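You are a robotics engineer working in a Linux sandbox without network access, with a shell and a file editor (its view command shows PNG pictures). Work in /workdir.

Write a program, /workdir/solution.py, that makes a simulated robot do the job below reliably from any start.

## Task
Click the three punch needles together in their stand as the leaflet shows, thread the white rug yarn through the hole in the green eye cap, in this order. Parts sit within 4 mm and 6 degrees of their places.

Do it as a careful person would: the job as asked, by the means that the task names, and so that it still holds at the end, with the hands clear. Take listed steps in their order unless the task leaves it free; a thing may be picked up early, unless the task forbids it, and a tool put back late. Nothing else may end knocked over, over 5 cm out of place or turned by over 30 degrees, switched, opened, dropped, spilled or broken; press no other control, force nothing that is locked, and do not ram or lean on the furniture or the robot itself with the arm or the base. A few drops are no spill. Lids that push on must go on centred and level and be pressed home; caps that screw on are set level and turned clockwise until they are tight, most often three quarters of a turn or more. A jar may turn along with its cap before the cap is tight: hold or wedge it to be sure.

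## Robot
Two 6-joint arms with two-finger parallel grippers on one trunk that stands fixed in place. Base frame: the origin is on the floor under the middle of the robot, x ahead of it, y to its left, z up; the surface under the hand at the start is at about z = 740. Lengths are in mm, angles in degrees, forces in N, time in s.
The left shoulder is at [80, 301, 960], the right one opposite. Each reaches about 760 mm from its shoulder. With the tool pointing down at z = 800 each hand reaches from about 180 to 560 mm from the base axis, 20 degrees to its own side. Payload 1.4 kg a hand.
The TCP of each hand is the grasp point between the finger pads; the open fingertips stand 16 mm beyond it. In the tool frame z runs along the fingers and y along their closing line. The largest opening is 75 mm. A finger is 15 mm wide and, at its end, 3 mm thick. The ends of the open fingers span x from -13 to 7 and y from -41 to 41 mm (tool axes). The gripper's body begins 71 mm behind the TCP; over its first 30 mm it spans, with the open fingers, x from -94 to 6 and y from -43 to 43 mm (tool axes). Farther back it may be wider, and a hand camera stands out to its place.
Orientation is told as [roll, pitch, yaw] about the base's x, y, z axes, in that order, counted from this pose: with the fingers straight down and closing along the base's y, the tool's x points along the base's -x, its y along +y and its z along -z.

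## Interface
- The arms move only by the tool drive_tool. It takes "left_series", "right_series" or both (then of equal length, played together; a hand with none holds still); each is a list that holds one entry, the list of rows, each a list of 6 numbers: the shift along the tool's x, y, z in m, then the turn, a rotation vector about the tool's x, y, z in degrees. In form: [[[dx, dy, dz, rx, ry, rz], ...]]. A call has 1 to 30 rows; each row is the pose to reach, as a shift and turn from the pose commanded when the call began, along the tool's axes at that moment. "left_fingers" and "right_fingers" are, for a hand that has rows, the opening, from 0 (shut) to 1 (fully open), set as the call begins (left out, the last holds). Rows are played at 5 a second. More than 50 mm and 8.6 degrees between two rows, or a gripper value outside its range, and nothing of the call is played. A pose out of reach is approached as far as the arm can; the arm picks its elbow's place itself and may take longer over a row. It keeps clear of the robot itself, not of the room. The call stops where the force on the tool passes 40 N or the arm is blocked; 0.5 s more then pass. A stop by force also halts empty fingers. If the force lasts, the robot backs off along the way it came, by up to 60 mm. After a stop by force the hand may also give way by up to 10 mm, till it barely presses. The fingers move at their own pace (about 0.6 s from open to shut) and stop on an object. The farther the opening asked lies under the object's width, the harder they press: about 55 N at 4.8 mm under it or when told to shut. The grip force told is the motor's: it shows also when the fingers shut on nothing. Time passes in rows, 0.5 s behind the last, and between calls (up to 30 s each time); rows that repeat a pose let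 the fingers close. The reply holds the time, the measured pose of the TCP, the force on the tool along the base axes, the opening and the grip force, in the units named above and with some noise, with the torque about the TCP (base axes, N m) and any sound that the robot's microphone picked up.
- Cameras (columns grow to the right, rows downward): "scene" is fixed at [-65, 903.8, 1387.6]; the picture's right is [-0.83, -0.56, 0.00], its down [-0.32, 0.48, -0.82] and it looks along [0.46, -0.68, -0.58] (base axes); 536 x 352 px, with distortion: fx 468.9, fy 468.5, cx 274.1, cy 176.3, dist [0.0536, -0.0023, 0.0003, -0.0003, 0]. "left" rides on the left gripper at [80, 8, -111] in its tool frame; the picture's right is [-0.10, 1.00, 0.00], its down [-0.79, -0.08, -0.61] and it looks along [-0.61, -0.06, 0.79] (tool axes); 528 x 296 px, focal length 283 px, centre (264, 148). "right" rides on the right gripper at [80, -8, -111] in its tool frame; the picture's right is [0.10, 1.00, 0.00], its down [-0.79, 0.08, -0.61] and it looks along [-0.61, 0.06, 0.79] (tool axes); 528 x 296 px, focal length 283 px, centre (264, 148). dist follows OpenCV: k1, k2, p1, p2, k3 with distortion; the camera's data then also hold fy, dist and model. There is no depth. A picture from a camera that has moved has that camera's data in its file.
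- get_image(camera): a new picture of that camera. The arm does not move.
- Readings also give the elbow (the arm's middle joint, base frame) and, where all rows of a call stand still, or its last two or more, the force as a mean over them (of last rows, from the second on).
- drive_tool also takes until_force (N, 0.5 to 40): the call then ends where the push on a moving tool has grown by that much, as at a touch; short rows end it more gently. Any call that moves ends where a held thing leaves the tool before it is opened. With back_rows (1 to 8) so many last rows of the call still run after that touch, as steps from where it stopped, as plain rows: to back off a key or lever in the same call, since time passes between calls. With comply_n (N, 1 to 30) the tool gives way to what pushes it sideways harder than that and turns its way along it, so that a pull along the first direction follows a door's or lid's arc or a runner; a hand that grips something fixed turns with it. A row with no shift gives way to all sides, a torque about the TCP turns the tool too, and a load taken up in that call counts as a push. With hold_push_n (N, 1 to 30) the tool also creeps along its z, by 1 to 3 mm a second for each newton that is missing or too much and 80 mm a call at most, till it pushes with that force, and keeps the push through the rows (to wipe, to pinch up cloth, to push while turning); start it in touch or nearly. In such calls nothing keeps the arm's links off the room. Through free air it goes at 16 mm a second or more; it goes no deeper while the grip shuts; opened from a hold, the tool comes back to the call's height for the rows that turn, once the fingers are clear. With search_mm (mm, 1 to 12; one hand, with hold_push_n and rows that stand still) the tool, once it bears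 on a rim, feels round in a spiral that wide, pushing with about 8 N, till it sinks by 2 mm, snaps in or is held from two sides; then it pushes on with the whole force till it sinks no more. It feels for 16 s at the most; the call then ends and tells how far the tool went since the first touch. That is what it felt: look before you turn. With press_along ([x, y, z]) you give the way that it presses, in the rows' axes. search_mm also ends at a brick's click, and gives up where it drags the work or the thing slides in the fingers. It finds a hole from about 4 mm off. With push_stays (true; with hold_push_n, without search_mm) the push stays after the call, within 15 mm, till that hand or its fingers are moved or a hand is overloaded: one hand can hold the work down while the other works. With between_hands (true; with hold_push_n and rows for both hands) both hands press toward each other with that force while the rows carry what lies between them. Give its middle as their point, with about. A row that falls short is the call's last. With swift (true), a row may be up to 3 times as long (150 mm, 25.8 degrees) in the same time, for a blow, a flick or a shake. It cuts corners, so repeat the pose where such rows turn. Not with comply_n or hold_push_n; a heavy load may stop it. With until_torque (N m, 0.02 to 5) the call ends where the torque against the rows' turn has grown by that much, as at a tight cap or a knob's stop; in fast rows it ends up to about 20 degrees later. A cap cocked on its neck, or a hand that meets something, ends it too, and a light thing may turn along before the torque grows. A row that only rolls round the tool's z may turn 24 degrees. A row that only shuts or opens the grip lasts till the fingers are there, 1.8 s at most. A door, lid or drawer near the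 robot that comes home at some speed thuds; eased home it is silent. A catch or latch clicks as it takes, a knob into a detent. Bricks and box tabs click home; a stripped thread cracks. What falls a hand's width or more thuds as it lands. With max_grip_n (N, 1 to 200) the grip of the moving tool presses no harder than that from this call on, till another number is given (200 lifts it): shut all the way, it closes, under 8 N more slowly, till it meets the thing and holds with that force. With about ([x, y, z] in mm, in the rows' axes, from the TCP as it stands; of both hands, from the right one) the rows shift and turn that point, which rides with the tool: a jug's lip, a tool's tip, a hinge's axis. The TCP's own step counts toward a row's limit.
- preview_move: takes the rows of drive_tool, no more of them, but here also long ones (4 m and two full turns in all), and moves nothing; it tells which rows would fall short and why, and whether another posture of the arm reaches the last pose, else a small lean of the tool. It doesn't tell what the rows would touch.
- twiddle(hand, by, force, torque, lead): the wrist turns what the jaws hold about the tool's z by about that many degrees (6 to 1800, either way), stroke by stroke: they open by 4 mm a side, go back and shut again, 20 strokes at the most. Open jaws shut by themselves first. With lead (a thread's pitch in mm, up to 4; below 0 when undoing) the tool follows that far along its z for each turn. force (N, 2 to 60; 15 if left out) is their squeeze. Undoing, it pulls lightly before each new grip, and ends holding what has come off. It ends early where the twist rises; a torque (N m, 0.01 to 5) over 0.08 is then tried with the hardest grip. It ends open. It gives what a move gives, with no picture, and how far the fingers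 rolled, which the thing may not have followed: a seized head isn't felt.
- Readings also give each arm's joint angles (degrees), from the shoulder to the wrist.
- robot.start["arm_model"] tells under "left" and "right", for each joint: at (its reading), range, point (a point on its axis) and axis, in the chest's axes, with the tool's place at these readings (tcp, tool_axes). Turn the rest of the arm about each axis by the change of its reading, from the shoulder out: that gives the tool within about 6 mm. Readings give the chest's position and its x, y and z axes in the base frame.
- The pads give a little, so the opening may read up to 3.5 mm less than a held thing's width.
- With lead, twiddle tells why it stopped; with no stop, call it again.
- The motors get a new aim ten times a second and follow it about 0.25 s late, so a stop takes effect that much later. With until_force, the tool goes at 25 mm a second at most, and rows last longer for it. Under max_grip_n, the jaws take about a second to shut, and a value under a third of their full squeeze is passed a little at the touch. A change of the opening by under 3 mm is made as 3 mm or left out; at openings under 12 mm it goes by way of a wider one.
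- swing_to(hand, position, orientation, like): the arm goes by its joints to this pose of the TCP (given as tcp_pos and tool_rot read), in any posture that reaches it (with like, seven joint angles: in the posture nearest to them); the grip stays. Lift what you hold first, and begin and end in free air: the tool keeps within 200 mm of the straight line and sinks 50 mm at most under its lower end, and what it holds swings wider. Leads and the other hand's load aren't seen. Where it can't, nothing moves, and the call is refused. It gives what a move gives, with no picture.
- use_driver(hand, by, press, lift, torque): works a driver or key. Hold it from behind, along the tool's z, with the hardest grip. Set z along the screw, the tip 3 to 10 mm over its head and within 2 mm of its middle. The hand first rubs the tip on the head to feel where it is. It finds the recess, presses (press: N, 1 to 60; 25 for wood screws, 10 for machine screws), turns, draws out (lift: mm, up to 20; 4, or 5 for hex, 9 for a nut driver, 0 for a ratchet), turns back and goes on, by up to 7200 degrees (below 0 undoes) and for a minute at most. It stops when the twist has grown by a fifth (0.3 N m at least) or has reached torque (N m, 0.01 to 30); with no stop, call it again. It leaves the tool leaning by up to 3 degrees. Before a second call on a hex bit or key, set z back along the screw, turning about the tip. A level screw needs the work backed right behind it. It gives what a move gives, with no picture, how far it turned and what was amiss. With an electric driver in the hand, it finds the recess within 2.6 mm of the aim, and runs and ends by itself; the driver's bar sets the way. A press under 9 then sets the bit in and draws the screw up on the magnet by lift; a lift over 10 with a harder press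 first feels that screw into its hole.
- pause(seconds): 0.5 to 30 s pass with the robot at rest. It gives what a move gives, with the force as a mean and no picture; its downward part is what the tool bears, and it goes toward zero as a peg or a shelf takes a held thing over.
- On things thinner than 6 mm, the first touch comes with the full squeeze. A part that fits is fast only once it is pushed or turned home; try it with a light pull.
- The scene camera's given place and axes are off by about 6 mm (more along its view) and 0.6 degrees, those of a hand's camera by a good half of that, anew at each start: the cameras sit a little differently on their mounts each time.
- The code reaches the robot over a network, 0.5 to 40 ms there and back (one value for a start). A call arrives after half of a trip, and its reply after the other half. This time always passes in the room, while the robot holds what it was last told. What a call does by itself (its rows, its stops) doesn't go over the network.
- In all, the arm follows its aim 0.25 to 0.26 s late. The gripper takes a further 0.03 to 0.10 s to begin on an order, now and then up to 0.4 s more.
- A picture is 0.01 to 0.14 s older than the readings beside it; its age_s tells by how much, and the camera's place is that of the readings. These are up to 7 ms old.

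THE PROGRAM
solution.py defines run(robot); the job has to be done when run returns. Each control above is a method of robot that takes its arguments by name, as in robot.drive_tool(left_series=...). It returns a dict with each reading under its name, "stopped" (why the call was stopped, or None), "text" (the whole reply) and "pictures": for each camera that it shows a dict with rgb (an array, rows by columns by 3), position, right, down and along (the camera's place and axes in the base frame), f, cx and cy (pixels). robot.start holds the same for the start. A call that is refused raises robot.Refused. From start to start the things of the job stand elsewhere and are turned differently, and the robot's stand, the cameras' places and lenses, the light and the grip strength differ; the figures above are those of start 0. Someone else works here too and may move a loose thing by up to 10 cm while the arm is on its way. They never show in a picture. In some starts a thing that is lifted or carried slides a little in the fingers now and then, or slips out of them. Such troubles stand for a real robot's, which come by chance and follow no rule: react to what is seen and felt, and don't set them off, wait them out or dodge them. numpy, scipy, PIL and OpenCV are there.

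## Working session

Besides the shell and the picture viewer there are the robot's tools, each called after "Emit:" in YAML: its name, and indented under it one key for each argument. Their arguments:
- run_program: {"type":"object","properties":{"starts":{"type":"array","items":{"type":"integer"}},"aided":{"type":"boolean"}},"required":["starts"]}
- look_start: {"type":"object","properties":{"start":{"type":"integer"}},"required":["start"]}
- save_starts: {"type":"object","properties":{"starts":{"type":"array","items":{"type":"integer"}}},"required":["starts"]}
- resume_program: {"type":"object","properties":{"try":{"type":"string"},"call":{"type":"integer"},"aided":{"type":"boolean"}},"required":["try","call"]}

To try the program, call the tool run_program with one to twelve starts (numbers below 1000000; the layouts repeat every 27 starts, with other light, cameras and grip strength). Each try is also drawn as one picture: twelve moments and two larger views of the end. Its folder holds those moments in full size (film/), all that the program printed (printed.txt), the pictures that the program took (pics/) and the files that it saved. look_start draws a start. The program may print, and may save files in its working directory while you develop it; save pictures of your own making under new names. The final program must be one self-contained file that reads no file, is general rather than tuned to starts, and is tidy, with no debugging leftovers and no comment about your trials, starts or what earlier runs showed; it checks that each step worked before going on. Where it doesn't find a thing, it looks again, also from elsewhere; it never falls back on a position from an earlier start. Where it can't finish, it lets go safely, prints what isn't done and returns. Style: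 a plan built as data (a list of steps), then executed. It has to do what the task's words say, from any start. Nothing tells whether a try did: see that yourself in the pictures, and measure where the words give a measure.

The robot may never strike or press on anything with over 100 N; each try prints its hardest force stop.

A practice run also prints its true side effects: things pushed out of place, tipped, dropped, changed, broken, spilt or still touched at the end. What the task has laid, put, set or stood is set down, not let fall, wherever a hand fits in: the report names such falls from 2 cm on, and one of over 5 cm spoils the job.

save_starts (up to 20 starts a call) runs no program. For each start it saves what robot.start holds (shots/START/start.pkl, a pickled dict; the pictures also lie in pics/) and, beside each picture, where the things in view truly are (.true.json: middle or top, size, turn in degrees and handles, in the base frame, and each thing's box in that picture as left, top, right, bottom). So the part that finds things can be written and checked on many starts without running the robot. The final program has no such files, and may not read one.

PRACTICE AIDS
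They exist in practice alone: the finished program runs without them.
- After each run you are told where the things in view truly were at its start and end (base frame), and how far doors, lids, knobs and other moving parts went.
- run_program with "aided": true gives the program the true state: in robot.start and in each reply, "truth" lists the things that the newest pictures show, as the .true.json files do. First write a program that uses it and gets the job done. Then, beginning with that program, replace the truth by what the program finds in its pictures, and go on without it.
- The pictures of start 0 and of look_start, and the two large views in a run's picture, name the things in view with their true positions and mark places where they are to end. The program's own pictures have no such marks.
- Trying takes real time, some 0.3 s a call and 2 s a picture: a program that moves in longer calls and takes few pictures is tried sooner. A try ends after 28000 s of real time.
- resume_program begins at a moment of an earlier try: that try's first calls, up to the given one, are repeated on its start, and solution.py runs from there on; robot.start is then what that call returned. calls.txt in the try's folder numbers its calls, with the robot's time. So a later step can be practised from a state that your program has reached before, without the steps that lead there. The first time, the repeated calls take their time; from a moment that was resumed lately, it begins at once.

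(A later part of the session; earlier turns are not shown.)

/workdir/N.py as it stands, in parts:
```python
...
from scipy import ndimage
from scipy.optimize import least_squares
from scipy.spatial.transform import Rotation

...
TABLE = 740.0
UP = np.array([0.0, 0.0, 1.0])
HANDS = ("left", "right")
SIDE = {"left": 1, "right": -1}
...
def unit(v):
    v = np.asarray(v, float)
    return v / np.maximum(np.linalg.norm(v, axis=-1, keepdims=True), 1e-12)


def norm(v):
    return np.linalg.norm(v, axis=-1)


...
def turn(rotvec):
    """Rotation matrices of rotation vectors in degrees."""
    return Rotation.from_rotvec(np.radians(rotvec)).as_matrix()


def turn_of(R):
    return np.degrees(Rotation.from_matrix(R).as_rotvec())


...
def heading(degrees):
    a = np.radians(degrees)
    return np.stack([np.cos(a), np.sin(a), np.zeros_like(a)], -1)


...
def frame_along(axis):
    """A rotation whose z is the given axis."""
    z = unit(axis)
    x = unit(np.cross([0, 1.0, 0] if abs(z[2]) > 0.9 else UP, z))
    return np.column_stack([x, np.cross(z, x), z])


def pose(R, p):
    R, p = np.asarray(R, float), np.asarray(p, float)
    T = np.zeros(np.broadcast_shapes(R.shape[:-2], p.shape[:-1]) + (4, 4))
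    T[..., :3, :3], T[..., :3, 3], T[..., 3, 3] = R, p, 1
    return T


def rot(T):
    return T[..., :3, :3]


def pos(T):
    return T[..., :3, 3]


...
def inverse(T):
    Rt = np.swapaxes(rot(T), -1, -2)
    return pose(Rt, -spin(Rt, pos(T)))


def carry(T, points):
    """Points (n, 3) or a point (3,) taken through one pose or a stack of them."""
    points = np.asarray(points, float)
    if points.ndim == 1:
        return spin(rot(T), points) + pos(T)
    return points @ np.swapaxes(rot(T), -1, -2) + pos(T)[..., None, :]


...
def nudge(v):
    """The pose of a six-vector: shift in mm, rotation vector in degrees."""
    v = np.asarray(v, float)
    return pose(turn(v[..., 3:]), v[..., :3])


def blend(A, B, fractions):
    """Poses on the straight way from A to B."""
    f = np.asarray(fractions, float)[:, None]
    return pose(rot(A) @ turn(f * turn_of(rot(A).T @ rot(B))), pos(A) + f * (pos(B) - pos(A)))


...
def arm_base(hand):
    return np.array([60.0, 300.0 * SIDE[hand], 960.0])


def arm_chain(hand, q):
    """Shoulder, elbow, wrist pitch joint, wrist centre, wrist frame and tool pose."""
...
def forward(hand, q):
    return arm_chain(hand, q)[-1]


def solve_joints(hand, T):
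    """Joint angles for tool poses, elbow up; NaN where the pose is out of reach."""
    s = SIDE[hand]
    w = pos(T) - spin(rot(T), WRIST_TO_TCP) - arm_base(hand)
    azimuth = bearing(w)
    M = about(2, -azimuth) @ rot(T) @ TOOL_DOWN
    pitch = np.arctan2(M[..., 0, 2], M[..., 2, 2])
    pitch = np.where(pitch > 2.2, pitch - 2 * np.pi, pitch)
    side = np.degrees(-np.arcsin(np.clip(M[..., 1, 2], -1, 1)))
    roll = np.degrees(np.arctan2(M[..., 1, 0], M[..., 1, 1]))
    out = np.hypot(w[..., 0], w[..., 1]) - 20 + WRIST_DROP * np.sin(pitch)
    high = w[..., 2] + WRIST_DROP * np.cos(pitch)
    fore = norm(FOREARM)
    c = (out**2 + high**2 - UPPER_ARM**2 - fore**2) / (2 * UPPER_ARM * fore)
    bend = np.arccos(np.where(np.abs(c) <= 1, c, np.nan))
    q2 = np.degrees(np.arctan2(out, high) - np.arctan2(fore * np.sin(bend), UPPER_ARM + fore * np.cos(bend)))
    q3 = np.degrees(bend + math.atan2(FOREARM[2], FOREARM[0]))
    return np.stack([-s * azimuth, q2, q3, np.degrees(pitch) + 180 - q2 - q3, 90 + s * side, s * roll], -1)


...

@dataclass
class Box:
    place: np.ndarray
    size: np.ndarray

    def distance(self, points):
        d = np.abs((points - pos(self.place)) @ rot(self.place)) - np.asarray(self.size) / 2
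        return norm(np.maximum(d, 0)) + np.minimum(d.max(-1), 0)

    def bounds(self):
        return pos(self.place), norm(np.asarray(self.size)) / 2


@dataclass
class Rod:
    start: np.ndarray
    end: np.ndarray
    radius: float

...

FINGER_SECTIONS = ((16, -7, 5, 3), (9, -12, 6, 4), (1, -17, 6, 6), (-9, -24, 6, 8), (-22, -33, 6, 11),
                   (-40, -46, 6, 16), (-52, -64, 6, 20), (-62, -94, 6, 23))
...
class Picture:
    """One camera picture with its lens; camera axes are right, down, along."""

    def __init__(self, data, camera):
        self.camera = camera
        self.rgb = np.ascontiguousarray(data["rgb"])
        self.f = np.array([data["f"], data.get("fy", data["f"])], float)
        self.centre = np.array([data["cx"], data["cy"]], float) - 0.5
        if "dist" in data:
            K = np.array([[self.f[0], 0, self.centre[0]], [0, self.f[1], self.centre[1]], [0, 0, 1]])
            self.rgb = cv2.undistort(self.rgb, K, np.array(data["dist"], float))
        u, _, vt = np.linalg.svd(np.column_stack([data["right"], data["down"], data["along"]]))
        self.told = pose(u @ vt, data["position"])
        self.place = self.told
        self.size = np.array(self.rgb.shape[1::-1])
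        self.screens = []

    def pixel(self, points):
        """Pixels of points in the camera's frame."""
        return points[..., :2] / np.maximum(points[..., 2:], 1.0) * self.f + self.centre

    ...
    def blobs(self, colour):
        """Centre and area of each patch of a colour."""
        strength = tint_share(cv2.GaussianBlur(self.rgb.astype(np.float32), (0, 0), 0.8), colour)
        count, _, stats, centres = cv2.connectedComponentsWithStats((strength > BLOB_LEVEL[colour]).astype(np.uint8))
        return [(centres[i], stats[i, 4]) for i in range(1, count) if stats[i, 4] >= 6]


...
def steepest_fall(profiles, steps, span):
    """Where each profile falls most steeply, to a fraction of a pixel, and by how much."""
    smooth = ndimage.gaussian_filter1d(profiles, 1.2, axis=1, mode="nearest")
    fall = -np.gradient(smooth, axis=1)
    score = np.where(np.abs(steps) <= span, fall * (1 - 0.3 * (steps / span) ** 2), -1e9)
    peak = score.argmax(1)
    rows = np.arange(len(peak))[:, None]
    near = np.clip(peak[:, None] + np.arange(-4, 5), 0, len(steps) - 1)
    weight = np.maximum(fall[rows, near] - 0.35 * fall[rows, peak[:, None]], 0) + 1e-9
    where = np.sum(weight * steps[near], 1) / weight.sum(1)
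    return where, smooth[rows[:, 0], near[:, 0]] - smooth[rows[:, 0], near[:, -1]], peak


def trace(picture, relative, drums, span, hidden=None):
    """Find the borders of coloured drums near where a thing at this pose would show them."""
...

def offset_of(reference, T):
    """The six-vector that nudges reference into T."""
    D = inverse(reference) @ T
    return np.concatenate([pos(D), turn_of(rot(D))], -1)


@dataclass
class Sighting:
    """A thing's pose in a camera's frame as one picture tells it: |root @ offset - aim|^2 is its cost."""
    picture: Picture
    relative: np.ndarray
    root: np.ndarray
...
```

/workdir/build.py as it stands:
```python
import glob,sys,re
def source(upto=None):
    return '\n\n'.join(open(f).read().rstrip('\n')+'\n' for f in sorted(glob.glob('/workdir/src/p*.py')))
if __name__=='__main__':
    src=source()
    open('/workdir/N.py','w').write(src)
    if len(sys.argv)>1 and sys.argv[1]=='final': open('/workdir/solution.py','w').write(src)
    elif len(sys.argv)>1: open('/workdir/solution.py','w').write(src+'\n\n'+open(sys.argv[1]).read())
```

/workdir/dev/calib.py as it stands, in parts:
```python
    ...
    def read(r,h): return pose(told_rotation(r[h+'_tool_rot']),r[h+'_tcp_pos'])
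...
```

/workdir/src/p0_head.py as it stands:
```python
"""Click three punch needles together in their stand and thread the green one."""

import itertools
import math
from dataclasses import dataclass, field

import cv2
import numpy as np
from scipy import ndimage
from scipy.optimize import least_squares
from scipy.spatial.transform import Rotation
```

View /workdir/v/m.png

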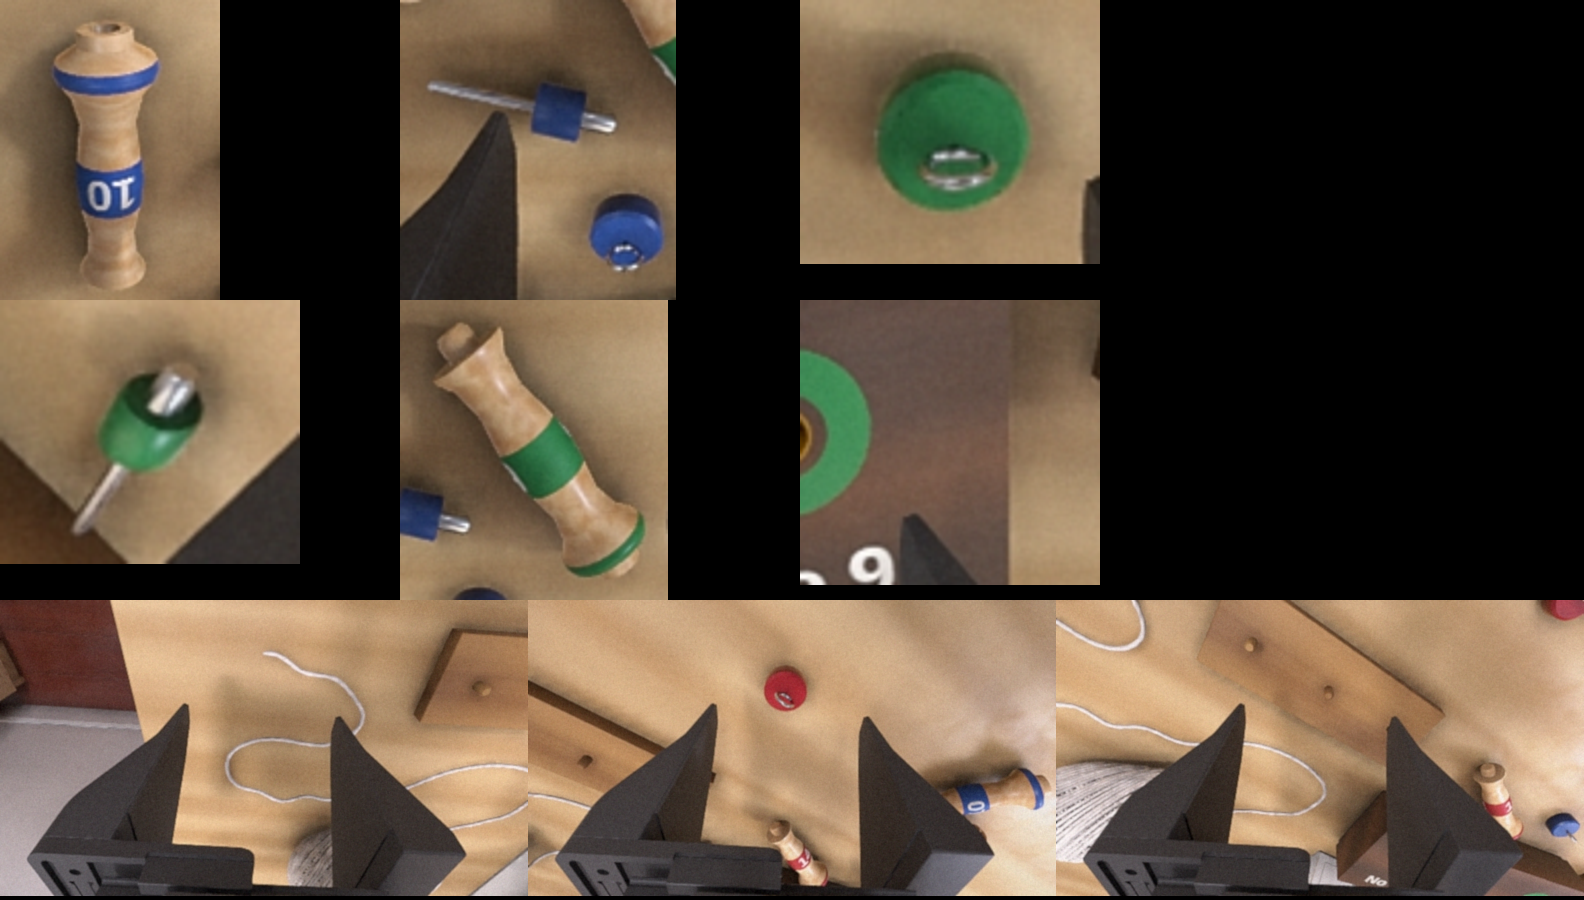

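```bash
cd /workdir && python3 - <<'E'
import re
s=open('src/p0_head.py').read()
s=s.replace("from scipy.optimize import least_squares\n","from scipy.linalg import block_diag\nfrom scipy.spatial import ConvexHull\n")
open('src/p0_head.py','w').write(s)
s=open('src/p1_geom.py').read()
s=s.replace('''def blend(A, B, fractions):''','''def offset_of(reference, T):
    """The six-vector that nudges reference into T."""
    D = inverse(reference) @ T
    return np.concatenate([pos(D), turn_of(rot(D))], -1)


def at(x=0.0, y=0.0, z=0.0):
    return pose(np.eye(3), [x, y, z])


def blend(A, B, fractions):''')
s=s.replace('''    return Rotation.from_rotvec(np.radians(rotvec)).as_matrix()


def turn_of(R):
    return np.degrees(Rotation.from_matrix(R).as_rotvec())
''','''    v = np.radians(rotvec)
    angle = norm(v)[..., None, None] + 1e-12
    K = np.cross(np.eye(3), v[..., None, :]) / angle
    return np.eye(3) + np.sin(angle) * K + (1 - np.cos(angle)) * (K @ K)


def turn_of(R):
    flat = Rotation.from_matrix(R.reshape(-1, 3, 3)).as_rotvec()
    return np.degrees(flat).reshape(R.shape[:-1])
''')
s=s.replace('''    """A rotation whose z is the given axis."""
    z = unit(axis)
    x = unit(np.cross([0, 1.0, 0] if abs(z[2]) > 0.9 else UP, z))
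    return np.column_stack([x, np.cross(z, x), z])
''','''    """Rotations whose z is the given axis and whose x is level."""
    z = unit(axis)
    x = unit(np.cross(UP, z + [0, -1e-9, 0]))
    return np.stack([x, np.cross(z, x), z], -1)
''')
s=s.replace('''def solve_joints(''','''def jacobian(hand, q):
    """Tool shift (m) and turn (rad) in base axes for each radian of each joint."""
    T, moved = forward(hand, q), forward(hand, q + 0.01 * np.eye(6))
    change = np.hstack([(pos(moved) - pos(T)) / 1000, np.radians(turn_of(rot(moved) @ rot(T).T))])
    return change.T / np.radians(0.01)


def weight_torques(hand, q):
    """The torque of the arm's own weight on each joint, N m."""
    shoulder, elbow, pitch, wrist, link, tool = arm_chain(hand, q)
    masses = [(1.47, (shoulder + elbow) / 2), (0.98, (elbow + pitch) / 2),
              (0.47, (pitch + wrist) / 2 + 20 * link[..., :, 0]), (0.4, wrist), (0.7, carry(tool, [-40, 0, -100]))]
    axes = [link[..., :, 1]] * 3 + [SIDE[hand] * link[..., :, 0], -SIDE[hand] * tool[..., :3, 2]]
    torques = [np.zeros(np.shape(q)[:-1])]
    for j, (axis, origin) in enumerate(zip(axes, (shoulder, elbow, pitch, wrist, wrist))):
        lever = sum(mass * (place - origin) for mass, place in masses[j:])
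        torques.append(9.81e-3 * (axis[..., 1] * lever[..., 0] - axis[..., 0] * lever[..., 1]))
    return np.stack(torques, -1)


def solve_joints(''')
open('src/p1_geom.py','w').write(s)
s=open('src/p2_room.py').read()
s=s.replace('''FINGER_SECTIONS =''','''@dataclass
class Lathe:
    """A stack of cylinders (low, high, radius) about the z of its place."""
    place: np.ndarray
    stages: np.ndarray

    def distance(self, points):
        local = (points - pos(self.place)) @ rot(self.place)
        low, high, radius = self.stages.T
        out = np.hypot(local[..., :1], local[..., 1:2]) - radius
        along = np.maximum(low - local[..., 2:], local[..., 2:] - high)
        return (np.hypot(np.maximum(out, 0), np.maximum(along, 0)) + np.minimum(np.maximum(out, along), 0)).min(-1)

    def bounds(self):
        return pos(self.place), math.hypot(np.abs(self.stages[:, :2]).max(), self.stages[:, 2].max())


FINGER_SECTIONS =''',1)
open('src/p2_room.py','w').write(s)
E
cat > src/p3_sight.py <<'E'
# ---------------------------------------------------------------- pictures and outlines

COLOURS = ("red", "blue", "green")
TINT_MIX = {"red": (1, -1.75, 0.75), "green": (-0.7, 1, -0.3), "blue": (-0.74, -0.26, 1),
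            "grey": (-1, 0, 1), "black": (-1, -0.3, 0.5)}
TINT_LEVEL = {"red": 0.30, "green": 0.16, "blue": 0.22}
EDGE_NOISE, EDGE_SHIFT, EDGE_SWELL = 0.45, 0.12, 0.35


def tint(rgb, colour):
    """How far a pixel departs from wood toward a colour; linear in the pixel."""
    return rgb @ np.array(TINT_MIX[colour], np.float32)


def lookup(image, pixels):
    """Values of an image at fractional pixels."""
    flat = np.asarray(pixels, np.float32).reshape(-1, 2)
    padded = np.zeros((-(-len(flat) // 256) * 256, 2), np.float32)
    padded[:len(flat)] = flat
    values = cv2.remap(image, padded.reshape(-1, 256, 2), None, cv2.INTER_LINEAR, borderMode=cv2.BORDER_REPLICATE)
    return values.reshape((len(padded),) + image.shape[2:])[:len(flat)].reshape(np.shape(pixels)[:-1] + image.shape[2:])


class Picture:
    """One camera picture with its lens; camera axes are right, down, along."""

    def __init__(self, data, camera):
        self.camera = camera
        self.rgb = np.asarray(data["rgb"], np.float32)
        self.f = np.array([data["f"], data.get("fy", data["f"])], float)
        self.centre = np.array([data["cx"], data["cy"]], float) - 0.5
        if "dist" in data:
            K = np.array([[self.f[0], 0, self.centre[0]], [0, self.f[1], self.centre[1]], [0, 0, 1]])
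            self.rgb = cv2.undistort(self.rgb, K, np.array(data["dist"], float))
        u, _, vt = np.linalg.svd(np.column_stack([data["right"], data["down"], data["along"]]))
        self.told = pose(u @ vt, data["position"])
        self.place = self.told
        self.size = np.array(self.rgb.shape[1::-1])
        self.postures, self.gap, self.screens, self.maps = {}, 0.0, [], {}

    def pixel(self, points):
        """Pixels of points in the camera's frame."""
        return points[..., :2] / np.maximum(points[..., 2:], 1.0) * self.f + self.centre

    def local(self, points):
        return (points - pos(self.place)) @ rot(self.place)

    def project(self, points):
        return self.pixel(self.local(points))

    def ray(self, pixels):
        """Unit directions in the base frame."""
        xy = (np.asarray(pixels, float) - self.centre) / self.f
        return unit(np.concatenate([xy, np.ones_like(xy[..., :1])], -1)) @ rot(self.place).T

    def on_level(self, pixels, height):
        d, eye = self.ray(pixels), pos(self.place)
        return eye + d * ((height - eye[2]) / np.minimum(d[..., 2], -1e-3))[..., None]

    def shows(self, points, margin=2.0):
        """Which points are in the picture and not behind the camera's own gripper."""
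        points = self.local(points)
        uv = self.pixel(points)
        seen = (points[..., 2] > 20) & (uv > margin).all(-1) & (uv < self.size - 1 - margin).all(-1)
        for planes in self.screens:
            seen &= ~behind(planes, points)
        return seen

    def likeness(self, colour):
        """For each pixel, from 0 to 1, how much it looks like a colour."""
        if colour not in self.maps:
            rgb = cv2.GaussianBlur(self.rgb, (0, 0), 0.6)
            bright = rgb.max(-1) + 25
            share = tint(rgb, colour) / bright
            if colour == "grey":
                around = cv2.medianBlur(np.clip(-255 * share, 25, 255).astype(np.uint8), 21) / np.float32(255)
                value = 1.25 * (1 - (rgb.max(-1) - rgb.min(-1)) / bright / around)
            elif colour == "black":
                value = (150 - bright) / 50
            else:
                if colour == "red":
                    share = np.minimum(share, 1.5 * (rgb[..., 0] - rgb[..., 2]) / bright)
                value = share / TINT_LEVEL[colour] / 2
            self.maps[colour] = np.clip(value, 0, 1).astype(np.float32)
        return self.maps[colour]

    def blobs(self, colour):
        """Centre and area of each patch of a colour."""
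        mask = cv2.morphologyEx((self.likeness(colour) > 0.5).astype(np.uint8), cv2.MORPH_CLOSE, np.ones((3, 3)))
        count, _, stats, centres = cv2.connectedComponentsWithStats(mask)
        return [(centres[i], stats[i, 4]) for i in range(1, count) if stats[i, 4] >= 8]


def behind(planes, points):
    """Whether the lines from the origin to the points pass through a convex body."""
    rate = points @ planes[:, :3].T
    limit = -planes[:, 3] / np.where(np.abs(rate) < 1e-9, 1e-9, rate)
    return np.where(rate < 0, limit, 0).max(-1) < np.minimum(np.where(rate >= 0, limit, 1).min(-1), 1)


def gripper_screens(mount, gap):
    """The fingers and their rail as convex bodies in the frame of their camera."""
    finger = np.array([(6.5, 0, 16), (-9, 0, 16), (6.5, 3.2, 16), (-9, 3.2, 16), (-43, 0, -35), (8, 0, -48),
                       (8, 21.5, -48), (-50, 18, -42), (-94, 0, -63), (-94, 23, -63), (8, 0, -63), (8, 23, -63)])
    bodies = [(finger + [0, gap / 2 - 0.3, 0]) * [1, side, 1] for side in (-1, 1)]
    bodies.append(np.array(list(itertools.product((-94, 9), (-max(44, gap / 2 + 24), max(44, gap / 2 + 24)), (-57, -95)))))
    return [np.unique(ConvexHull(carry(inverse(mount), body)).equations.round(5), axis=0) for body in bodies]


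def hidden_by(shapes, eye, points):
    """Which points have one of the shapes between them and the eye."""
    hidden = np.zeros(len(points), bool)
    if len(points):
        way = unit(eye - points)
        samples = points[:, None] + way[:, None] * np.geomspace(2, 220, 26)[:, None]
        for shape in shapes:
            centre, size = shape.bounds()
            if Rod(points.mean(0), eye, 50).distance(centre) < size:
                hidden |= shape.distance(samples).min(-1) < -0.4
    return hidden


@dataclass
class Drum:
    """A coloured cylinder about a thing's z: solid, a painted band, a bare rod, a flat disc or a hole in one."""
    colour: str
    low: float
    high: float
    radius: float
    kind: str = "solid"
    at: tuple = (0.0, 0.0)

    def outline(self, eye):
        """Points and tangents of the colour's border seen from eye, and points inside it."""
        origin = np.array([*self.at, 0.0])
        eye = eye - origin
        facing = math.degrees(math.atan2(eye[1], eye[0]))
        half = math.degrees(math.acos(min(1.0, self.radius / max(math.hypot(eye[0], eye[1]), 1e-6))))
        angles = facing + np.arange(-174.0, 180, 12)
        front = np.abs(angles - facing) < half
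        points, tangents = [np.zeros((0, 3))], [np.zeros((0, 3))]
        for z, sign in ((self.high, 1), (self.low, -1)):
            if self.kind in ("disc", "hole"):
                keep = np.full(len(angles), sign > 0)
            elif self.kind == "solid" and sign * (eye[2] - z) > 0:
                keep = ~front
            else:
                keep = front & (self.kind != "rod")
            points.append(heading(angles[keep]) * self.radius + z * UP)
            tangents.append(heading(angles[keep] + 90))
        if self.high - self.low > 2 and half > 15:
            heights = np.linspace(self.low, self.high, 2 + max(2, int((self.high - self.low) / 2.2)))[1:-1]
            for side in (-half, half):
                points.append(heading(facing + side) * self.radius + heights[:, None] * UP)
                tangents.append(np.tile(UP, (len(heights), 1)))
        points, tangents = np.vstack(points), np.vstack(tangents)
        inside = np.where(tangents[:, 2:] > 0, points * UP, (self.low + self.high) / 2 * UP)
        if self.kind == "band":
            inside += 0.9 * points * [1, 1, 0] * (tangents[:, 2:] == 0)
        if self.kind == "hole":
            inside = 2 * points - inside
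        return points + origin, tangents, inside + origin


@dataclass
class Seam:
    """A fixed piece of outline."""
    colour: str
    points: np.ndarray
    tangents: np.ndarray
    inside: np.ndarray

    def outline(self, eye):
        return self.points, self.tangents, self.inside


def finger_seam(gap):
    """The edges of the two fingers that their camera sees against the table, in the tool frame."""
    tip, heel, pad = (5.6, 0, 14.9), (-8.1, 0, 14.9), (-41.2, 0, -35)
    outer, kink, root = (5.6, 2.35, 14.9), (7.6, 6.1, -14.4), (7.4, 20.5, -48)
    lines = [(outer, kink, 6, (0, -1, 0)), (kink, root, 10, (0, -1, 0)), (tip, outer, 2, (0, 0, -1))]
    if gap > 30:
        lines += [(tip, heel, 3, (0, 1, -1)), (heel, pad, 12, (0, 1, 0))]
    rows = []
    for side, (a, b, count, inward) in itertools.product((-1, 1), lines):
        way = np.subtract(b, a)
        for point in a + np.linspace(0, 1, count + 2)[1:-1, None] * way + [0, gap / 2, 0]:
            rows.append(np.array([point, unit(way), point + inward]) * [1, side, 1])
    return Seam("black", *np.swapaxes(rows, 0, 1))


def steepest_fall(profiles, steps, span):
    """Where each profile falls most steeply, to a fraction of a pixel, and by how much."""
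    smooth = ndimage.gaussian_filter1d(profiles, 1.2, axis=1, mode="nearest")
    fall = -np.gradient(smooth, axis=1)
    score = np.where(np.abs(steps) <= span, fall * (1 - 0.3 * (steps / span) ** 2), -1e9)
    peak = score.argmax(1)
    rows = np.arange(len(peak))[:, None]
    near = np.clip(peak[:, None] + np.arange(-4, 5), 0, len(steps) - 1)
    weight = np.maximum(fall[rows, near] - 0.35 * fall[rows, peak[:, None]], 0) + 1e-9
    where = np.sum(weight * steps[near], 1) / weight.sum(1)
    return where, smooth[rows[:, 0], near[:, 0]] - smooth[rows[:, 0], near[:, -1]]


class Edges:
    """Where one picture shows the outline of a thing, looked for within span pixels of a guessed place."""

    def __init__(self, picture, place, pieces, span, shapes=()):
        self.picture = picture
        outlines = [piece.outline(carry(inverse(place), pos(picture.place))) for piece in pieces]
        points, tangents, inside = (np.vstack(part) for part in zip(*outlines))
        owner = np.repeat(np.arange(len(pieces)), [len(outline[0]) for outline in outlines])
        beside = carry(place, points + 1.2 * unit(points - inside))
        seen = picture.shows(carry(place, points), 3) & picture.shows(beside, 1)
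        seen[seen] = ~hidden_by(shapes, pos(picture.place), carry(place, points[seen]))
        points, tangents, inside, owner = points[seen], tangents[seen], inside[seen], owner[seen]
        uv = picture.project(carry(place, points))
        normals = unit(picture.project(carry(place, points + 0.1 * tangents)) - uv)[:, ::-1] * [1, -1]
        normals *= np.sign(np.sum(normals * (uv - picture.project(carry(place, inside))), -1))[:, None]
        steps = np.arange(-span - 3, span + 3.01, 0.5)
        where, good = np.zeros(len(uv)), np.zeros(len(uv), bool)
        for k in np.unique(owner):
            own, colour = owner == k, pieces[k].colour
            rgb = lookup(picture.rgb, uv[own, None] + steps[:, None] * normals[own, None])
            where[own], drop = steepest_fall(tint(rgb, colour), steps, span)
            within = uv[own, None] + (where[own, None, None] - [[0.7], [2]]) * normals[own, None]
            good[own] = ((drop > 4 + 0.07 * lookup(picture.rgb, within[:, 1]).max(-1))
                         & (lookup(picture.likeness(colour), within).max(-1) > 0.25))
        self.looked = len(points)
        self.points, self.normals, self.owner = points[good], normals[good], np.eye(len(pieces))[owner[good]]
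        self.offsets = (np.sum(uv * normals, -1) + where)[good]

    def misses(self, place):
        return np.sum(self.picture.project(carry(place, self.points)) * self.normals, -1) - self.offsets

    def hits(self, place):
        return int(np.sum(np.abs(self.misses(place)) < 1.1))

    def equations(self, place, scale):
        """Information and pull on a nudge of the thing; errors common to its edges are allowed for."""
        relative = inverse(self.picture.place) @ place
        X, miss = carry(relative, self.points), self.misses(place)
        slope = self.normals * self.picture.f / X[:, 2:]
        slope = np.column_stack([slope, -np.sum(slope * X[:, :2], -1) / X[:, 2]]) @ rot(relative)
        J = np.hstack([slope, np.radians(np.cross(self.points, slope)),
                       EDGE_SHIFT * self.normals, EDGE_SWELL * self.owner])
        weight = 1 / (1 + (miss / scale) ** 2) ** 2 / EDGE_NOISE**2
        H, g = J.T @ (J * weight[:, None]), -J.T @ (weight * miss)
        gain = H[:6, 6:] @ np.linalg.inv(H[6:, 6:] + np.eye(len(g) - 6))
        return H[:6, :6] - gain @ H[6:, :6], g[:6] - gain @ g[6:]


def information(*spreads):
    return np.diag(1 / np.square(np.array(spreads, float)))


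def fit_outline(trace, guess, prior, spans):
    """Refine a place; trace(place, span) gives a list of Edges and prior is the information on the guess."""
    place, traced = guess, []
    for span in spans:
        traced = trace(place, span)
        for scale in (span, max(span / 2, 1.2), max(span / 3, 1.2)):
            H, g = (sum(part) for part in zip(*(edges.equations(place, scale) for edges in traced)))
            place = place @ nudge(np.linalg.solve(H + prior, g - prior @ offset_of(guess, place)))
    return place, traced


class Sighting:
    """A thing's pose in a camera's frame as one picture tells it."""

    def __init__(self, edges, place):
        H, g = edges.equations(place, 1.2)
        values, vectors = np.linalg.eigh(H)
        values = np.sqrt(np.maximum(values, 1e-7))
        self.root, self.aim = (vectors * values).T, vectors.T @ g / values
        self.relative = inverse(edges.picture.place) @ place
        self.hits, self.looked = edges.hits(place), edges.looked

    def residuals(self, relative):
        return offset_of(self.relative, relative) @ self.root.T - self.aim
E
cat > src/p4_things.py <<'E'
# ---------------------------------------------------------------- the things of the job

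STAND_SIZE = np.array([240.0, 90.0, 46.0])
STAND_TOP = TABLE + STAND_SIZE[2]
HOLES = {"red": (-75.0, 8.0), "blue": (0.0, 8.0), "green": (75.0, 8.0)}
NEEDLE = {"red": 27.0, "blue": 31.0, "green": 34.0}
KINDS = ("point", "handle", "cap")
EYE_CENTRE, EYE_RADIUS = 13.0, 5.5


@dataclass
class Thing:
    """A rigid thing: what the cameras look for and the room it takes; its z is up when assembled."""
    name: str
    kind: str
    colour: str
    drums: list
    stages: np.ndarray = None

    def shape(self, place):
        if self.stages is None:
            return Box(place @ at(z=-STAND_SIZE[2] / 2), STAND_SIZE)
        return Lathe(place, self.stages)

    def lowest(self, place):
        """The height of its lowest point."""
        rise = place[..., 2, 2, None]
        low, high, radius = self.stages.T
        return place[..., 2, 3] + (np.minimum(low * rise, high * rise) - radius * np.sqrt(1.000001 - rise**2)).min(-1)


def make_part(kind, colour):
    if kind == "point":
        tip = -7 - NEEDLE[colour]
        drums = [Drum(colour, -6.8, 6.8, 7.6), Drum("grey", tip + 2, -8, 1.5, "rod"), Drum("grey", 8, 16, 3, "rod")]
        stages = [(tip, -7, 1.5), (-7, 7, 8), (7, 17, 3)]
    elif kind == "handle":
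        drums = [Drum(colour, -6.5, 9.5, 9.8, "band"), Drum(colour, -36.5, -32.3, 14.4, "band")]
        stages = [(-45, -40, 7), (-40, -36.5, 11), (-36.5, -32.3, 14.4), (-32.3, -26, 11), (-26, -6.5, 8.6),
                  (-6.5, 9.5, 9.8), (9.5, 31, 8.4), (31, 38, 11.5), (38, 45, 5)]
    else:
        drums = [Drum(colour, -6.5, 6.5, 11.8)]
        stages = [(-6.5, 6.5, 12), (6.5, 19.5, 1.5)]
    return Thing(f"{colour} {kind}", kind, colour, drums, np.array(stages, float))


PARTS = {part.name: part for part in (make_part(kind, colour) for kind in KINDS for colour in COLOURS)}
STAND = Thing("stand", "stand", "", [Drum(colour, 0, 0, radius, kind, HOLES[colour]) for colour in COLOURS
                                     for radius, kind in ((18, "disc"), (9, "hole"))])
THINGS = {"stand": STAND, **PARTS}
E
cat > src/p5_belief.py <<'E'
# ---------------------------------------------------------------- estimating where everything is

ARM_ERRORS = {  # mean and spread of what makes a tool lie off its reading
    "base": ((0, 0, -3, 0, -0.9, 0), (12, 5, 5, 0.5, 0.5, 0.5)),
    "zero": ((0, 0, 0, 0, 0, 0), (0.6, 0.6, 0.5, 2.6, 2, 2.6)),
    "bend": ((0, 0.03, 0.04, 0.4, 0.6, 0.07), (0.001, 0.03, 0.03, 0.25, 0.25, 0.1)),
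    "flange": ((0, 0, 0, 0, 0, 0), (1, 1, 1, 0.3, 0.3, 0.3)),
    "drift": ((0, 0, 0, 0, 0, 0), (0.4, 0.4, 0.4, 0.08, 0.08, 0.08)),
}
SCENE_SPREAD = (8, 8, 12, 0.8, 0.8, 0.8)


class Belief:
    """One Gaussian over the errors of the arms and the scene camera and the places of the things."""

    def __init__(self, scene_told, mounts):
        self.mean, self.cov = np.zeros(0), np.zeros((0, 0))
        self.slots, self.frames, self.mounts = {}, {}, mounts
        for hand, (error, (mean, spread)) in itertools.product(HANDS, ARM_ERRORS.items()):
            self.renew((hand, error), spread, mean)
        self.put("scene", scene_told, SCENE_SPREAD)

    def renew(self, key, spread, mean=0.0):
        if key not in self.slots:
            self.slots[key] = slice(len(self.mean), len(self.mean) + 6)
            self.mean, self.cov = np.append(self.mean, np.zeros(6)), block_diag(self.cov, np.eye(6))
        slot = self.slots[key]
        self.mean[slot] = mean
        self.cov[slot, :] = self.cov[:, slot] = 0
        self.cov[slot, slot] = np.diag(np.square(spread))

    def put(self, name, relative, spread, parent=None):
        """Start afresh on a thing, at a pose in the frame of its parent: the base, a hand or a thing."""
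        self.frames[name] = parent, relative
        self.renew(name, spread)

    def loosen(self, key, spread):
        self.cov[self.slots[key], self.slots[key]] += np.diag(np.square(spread))

    def travel(self, hand, degrees):
        """An arm's local error fades as it moves on."""
        keep, slot = math.exp(-degrees / 60), self.slots[hand, "drift"]
        self.mean[slot] *= keep
        self.cov[slot, :] *= keep
        self.cov[:, slot] *= keep
        self.loosen((hand, "drift"), np.multiply(ARM_ERRORS["drift"][1], math.sqrt(1 - keep**2)))

    def tool(self, hand, q, x=None):
        """The true pose of a tool at joint angles q."""
        base, zero, bend, flange, drift = ((self.mean if x is None else x)[..., self.slots[hand, error]]
                                           for error in ARM_ERRORS)
        foot = at(*arm_base(hand))
        bent = forward(hand, q + zero + bend * weight_torques(hand, q))
        return foot @ nudge(base) @ inverse(foot) @ bent @ nudge(flange + drift)

    def relative(self, name, x=None):
        return self.frames[name][1] @ nudge((self.mean if x is None else x)[..., self.slots[name]])

    def place(self, name, postures, x=None, known=None):
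        known = {} if known is None else known
        if name not in known:
            if name in HANDS:
                known[name] = self.tool(name, postures[name], x)
            elif self.frames[name][0] is None:
                known[name] = self.relative(name, x)
            else:
                known[name] = self.place(self.frames[name][0], postures, x, known) @ self.relative(name, x)
        return known[name]

    def camera(self, picture, x=None, known=None):
        return self.place(picture.camera, picture.postures, x, known) @ self.mounts.get(picture.camera, np.eye(4))

    def trials(self, x):
        return x + 1e-3 * np.vstack([np.zeros(len(x)), np.eye(len(x))])

    def spread_between(self, poses):
        """Covariance of a nudge of the first pose, given the poses of all trial states."""
        J = offset_of(poses[0], poses[1:]).T / 1e-3
        return J @ self.cov @ J.T

    def doubts(self, picture, names):
        """For each thing, the covariance of its pose as seen from the picture's camera."""
        x, known = self.trials(self.mean), {}
        back = inverse(self.camera(picture, x, known))
        return {name: self.spread_between(back @ self.place(name, picture.postures, x, known)) for name in names}

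    def absorb(self, views, shake=0.3, rounds=2):
        """Take in pictures with their sightings; shake scales the error that each picture has on its own."""
        size, x = len(self.mean), self.mean.copy()
        prior = np.linalg.inv(self.cov)
        own = shake * np.array(ARM_ERRORS["drift"][1])
        shakes = np.zeros((len(views), 6))
        for turn_number in range(rounds):
            H, g, eliminated = prior.copy(), prior @ (self.mean - x), []
            for (picture, sightings), now in zip(views, shakes):
                trial, known = self.trials(np.concatenate([x, now])), {}
                back = inverse(self.camera(picture, trial, known) @ nudge(trial[:, size:] * own))
                A, b = block_diag(np.zeros((size, size)), np.eye(6)), np.concatenate([np.zeros(size), -now])
                for name, sighting in sightings.items():
                    r = sighting.residuals(back @ self.place(name, picture.postures, trial, known))
                    J = (r[1:] - r[0]).T / 1e-3
                    weight = 1 / (1 + r[0] @ r[0] / 30) if turn_number > rounds // 2 - 1 else 1.0
                    A, b = A + weight * J.T @ J, b - weight * J.T @ r[0]
                solved = np.linalg.solve(A[size:, size:], np.column_stack([A[size:, :size], b[size:]]))
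                H += A[:size, :size] - A[:size, size:] @ solved[:, :size]
                g += b[:size] - A[:size, size:] @ solved[:, size]
                eliminated.append(solved)
            step = np.linalg.solve(H, g)
            x += step
            shakes += [solved[:, size] - solved[:, :size] @ step for solved in eliminated]
        self.mean, self.cov = x, np.linalg.inv((H + H.T) / 2)
        for (picture, _), now in zip(views, shakes):
            picture.place = self.camera(picture) @ nudge(now * own)
E
python3 build.py && python3 -c "
from N import *
v=np.array([[10,20,30.],[0,0,0]]);print(np.abs(turn(v)-Rotation.from_rotvec(np.radians(v)).as_matrix()).max())
print(frame_along([0,0,1.]),frame_along([1.,0,0]),frame_along([0,0,-1.]))
import sys;sys.path.insert(0,'dev')
q=np.array([[10,30,80,40,70,20.]]);print(weight_torques('left',q),weight_torques('right',q[0]))
def torque(h,q):
    sh,el,pi,wr,link,tool=arm_chain(h,q);s=SIDE[h]
    y=link[...,:,1];axes=[y,y,y,s*link[...,:,0],-s*tool[...,:3,2]];orig=[sh,el,pi,wr,wr]
    masses=[(1.47,(sh+el)/2),(0.98,el+.5*(pi-el)),(.47,(pi+wr)/2+link[...,:,0]*20),(.4,wr),(.7,carry(tool,[-40,0,-100]))]
    out=[np.zeros(len(q))]
    for j in range(5):
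        out.append(sum(np.sum(axes[j]*np.cross(p-orig[j],[0,0,-9.81e-3*m]),-1) for m,p in masses[j:]))
    return np.stack(out,-1)
print(torque('left',q),torque('right',q))
"
```

```text
1.1246559239452836e-13
[[ 1. -0.  0.]
 [ 0.  1.  0.]
 [-0.  0.  1.]] [[ 1.e-09 -0.e+00  1.e+00]
 [ 1.e+00  0.e+00  0.e+00]
 [-0.e+00  1.e+00  0.e+00]] [[ 1.  0.  0.]
 [ 0. -1.  0.]
 [-0.  0. -1.]]
[[ 0.         10.07541307  5.82160087  0.75437726  0.14249902 -0.01234262]] [ 0.         10.07541307  5.82160087  0.75437726  0.14249902 -0.01234262]
[[ 0.         10.07541307  5.82160087  0.75437726  0.14249902 -0.01234262]] [[ 0.         10.07541307  5.82160087  0.75437726  0.14249902 -0.01234262]]
```

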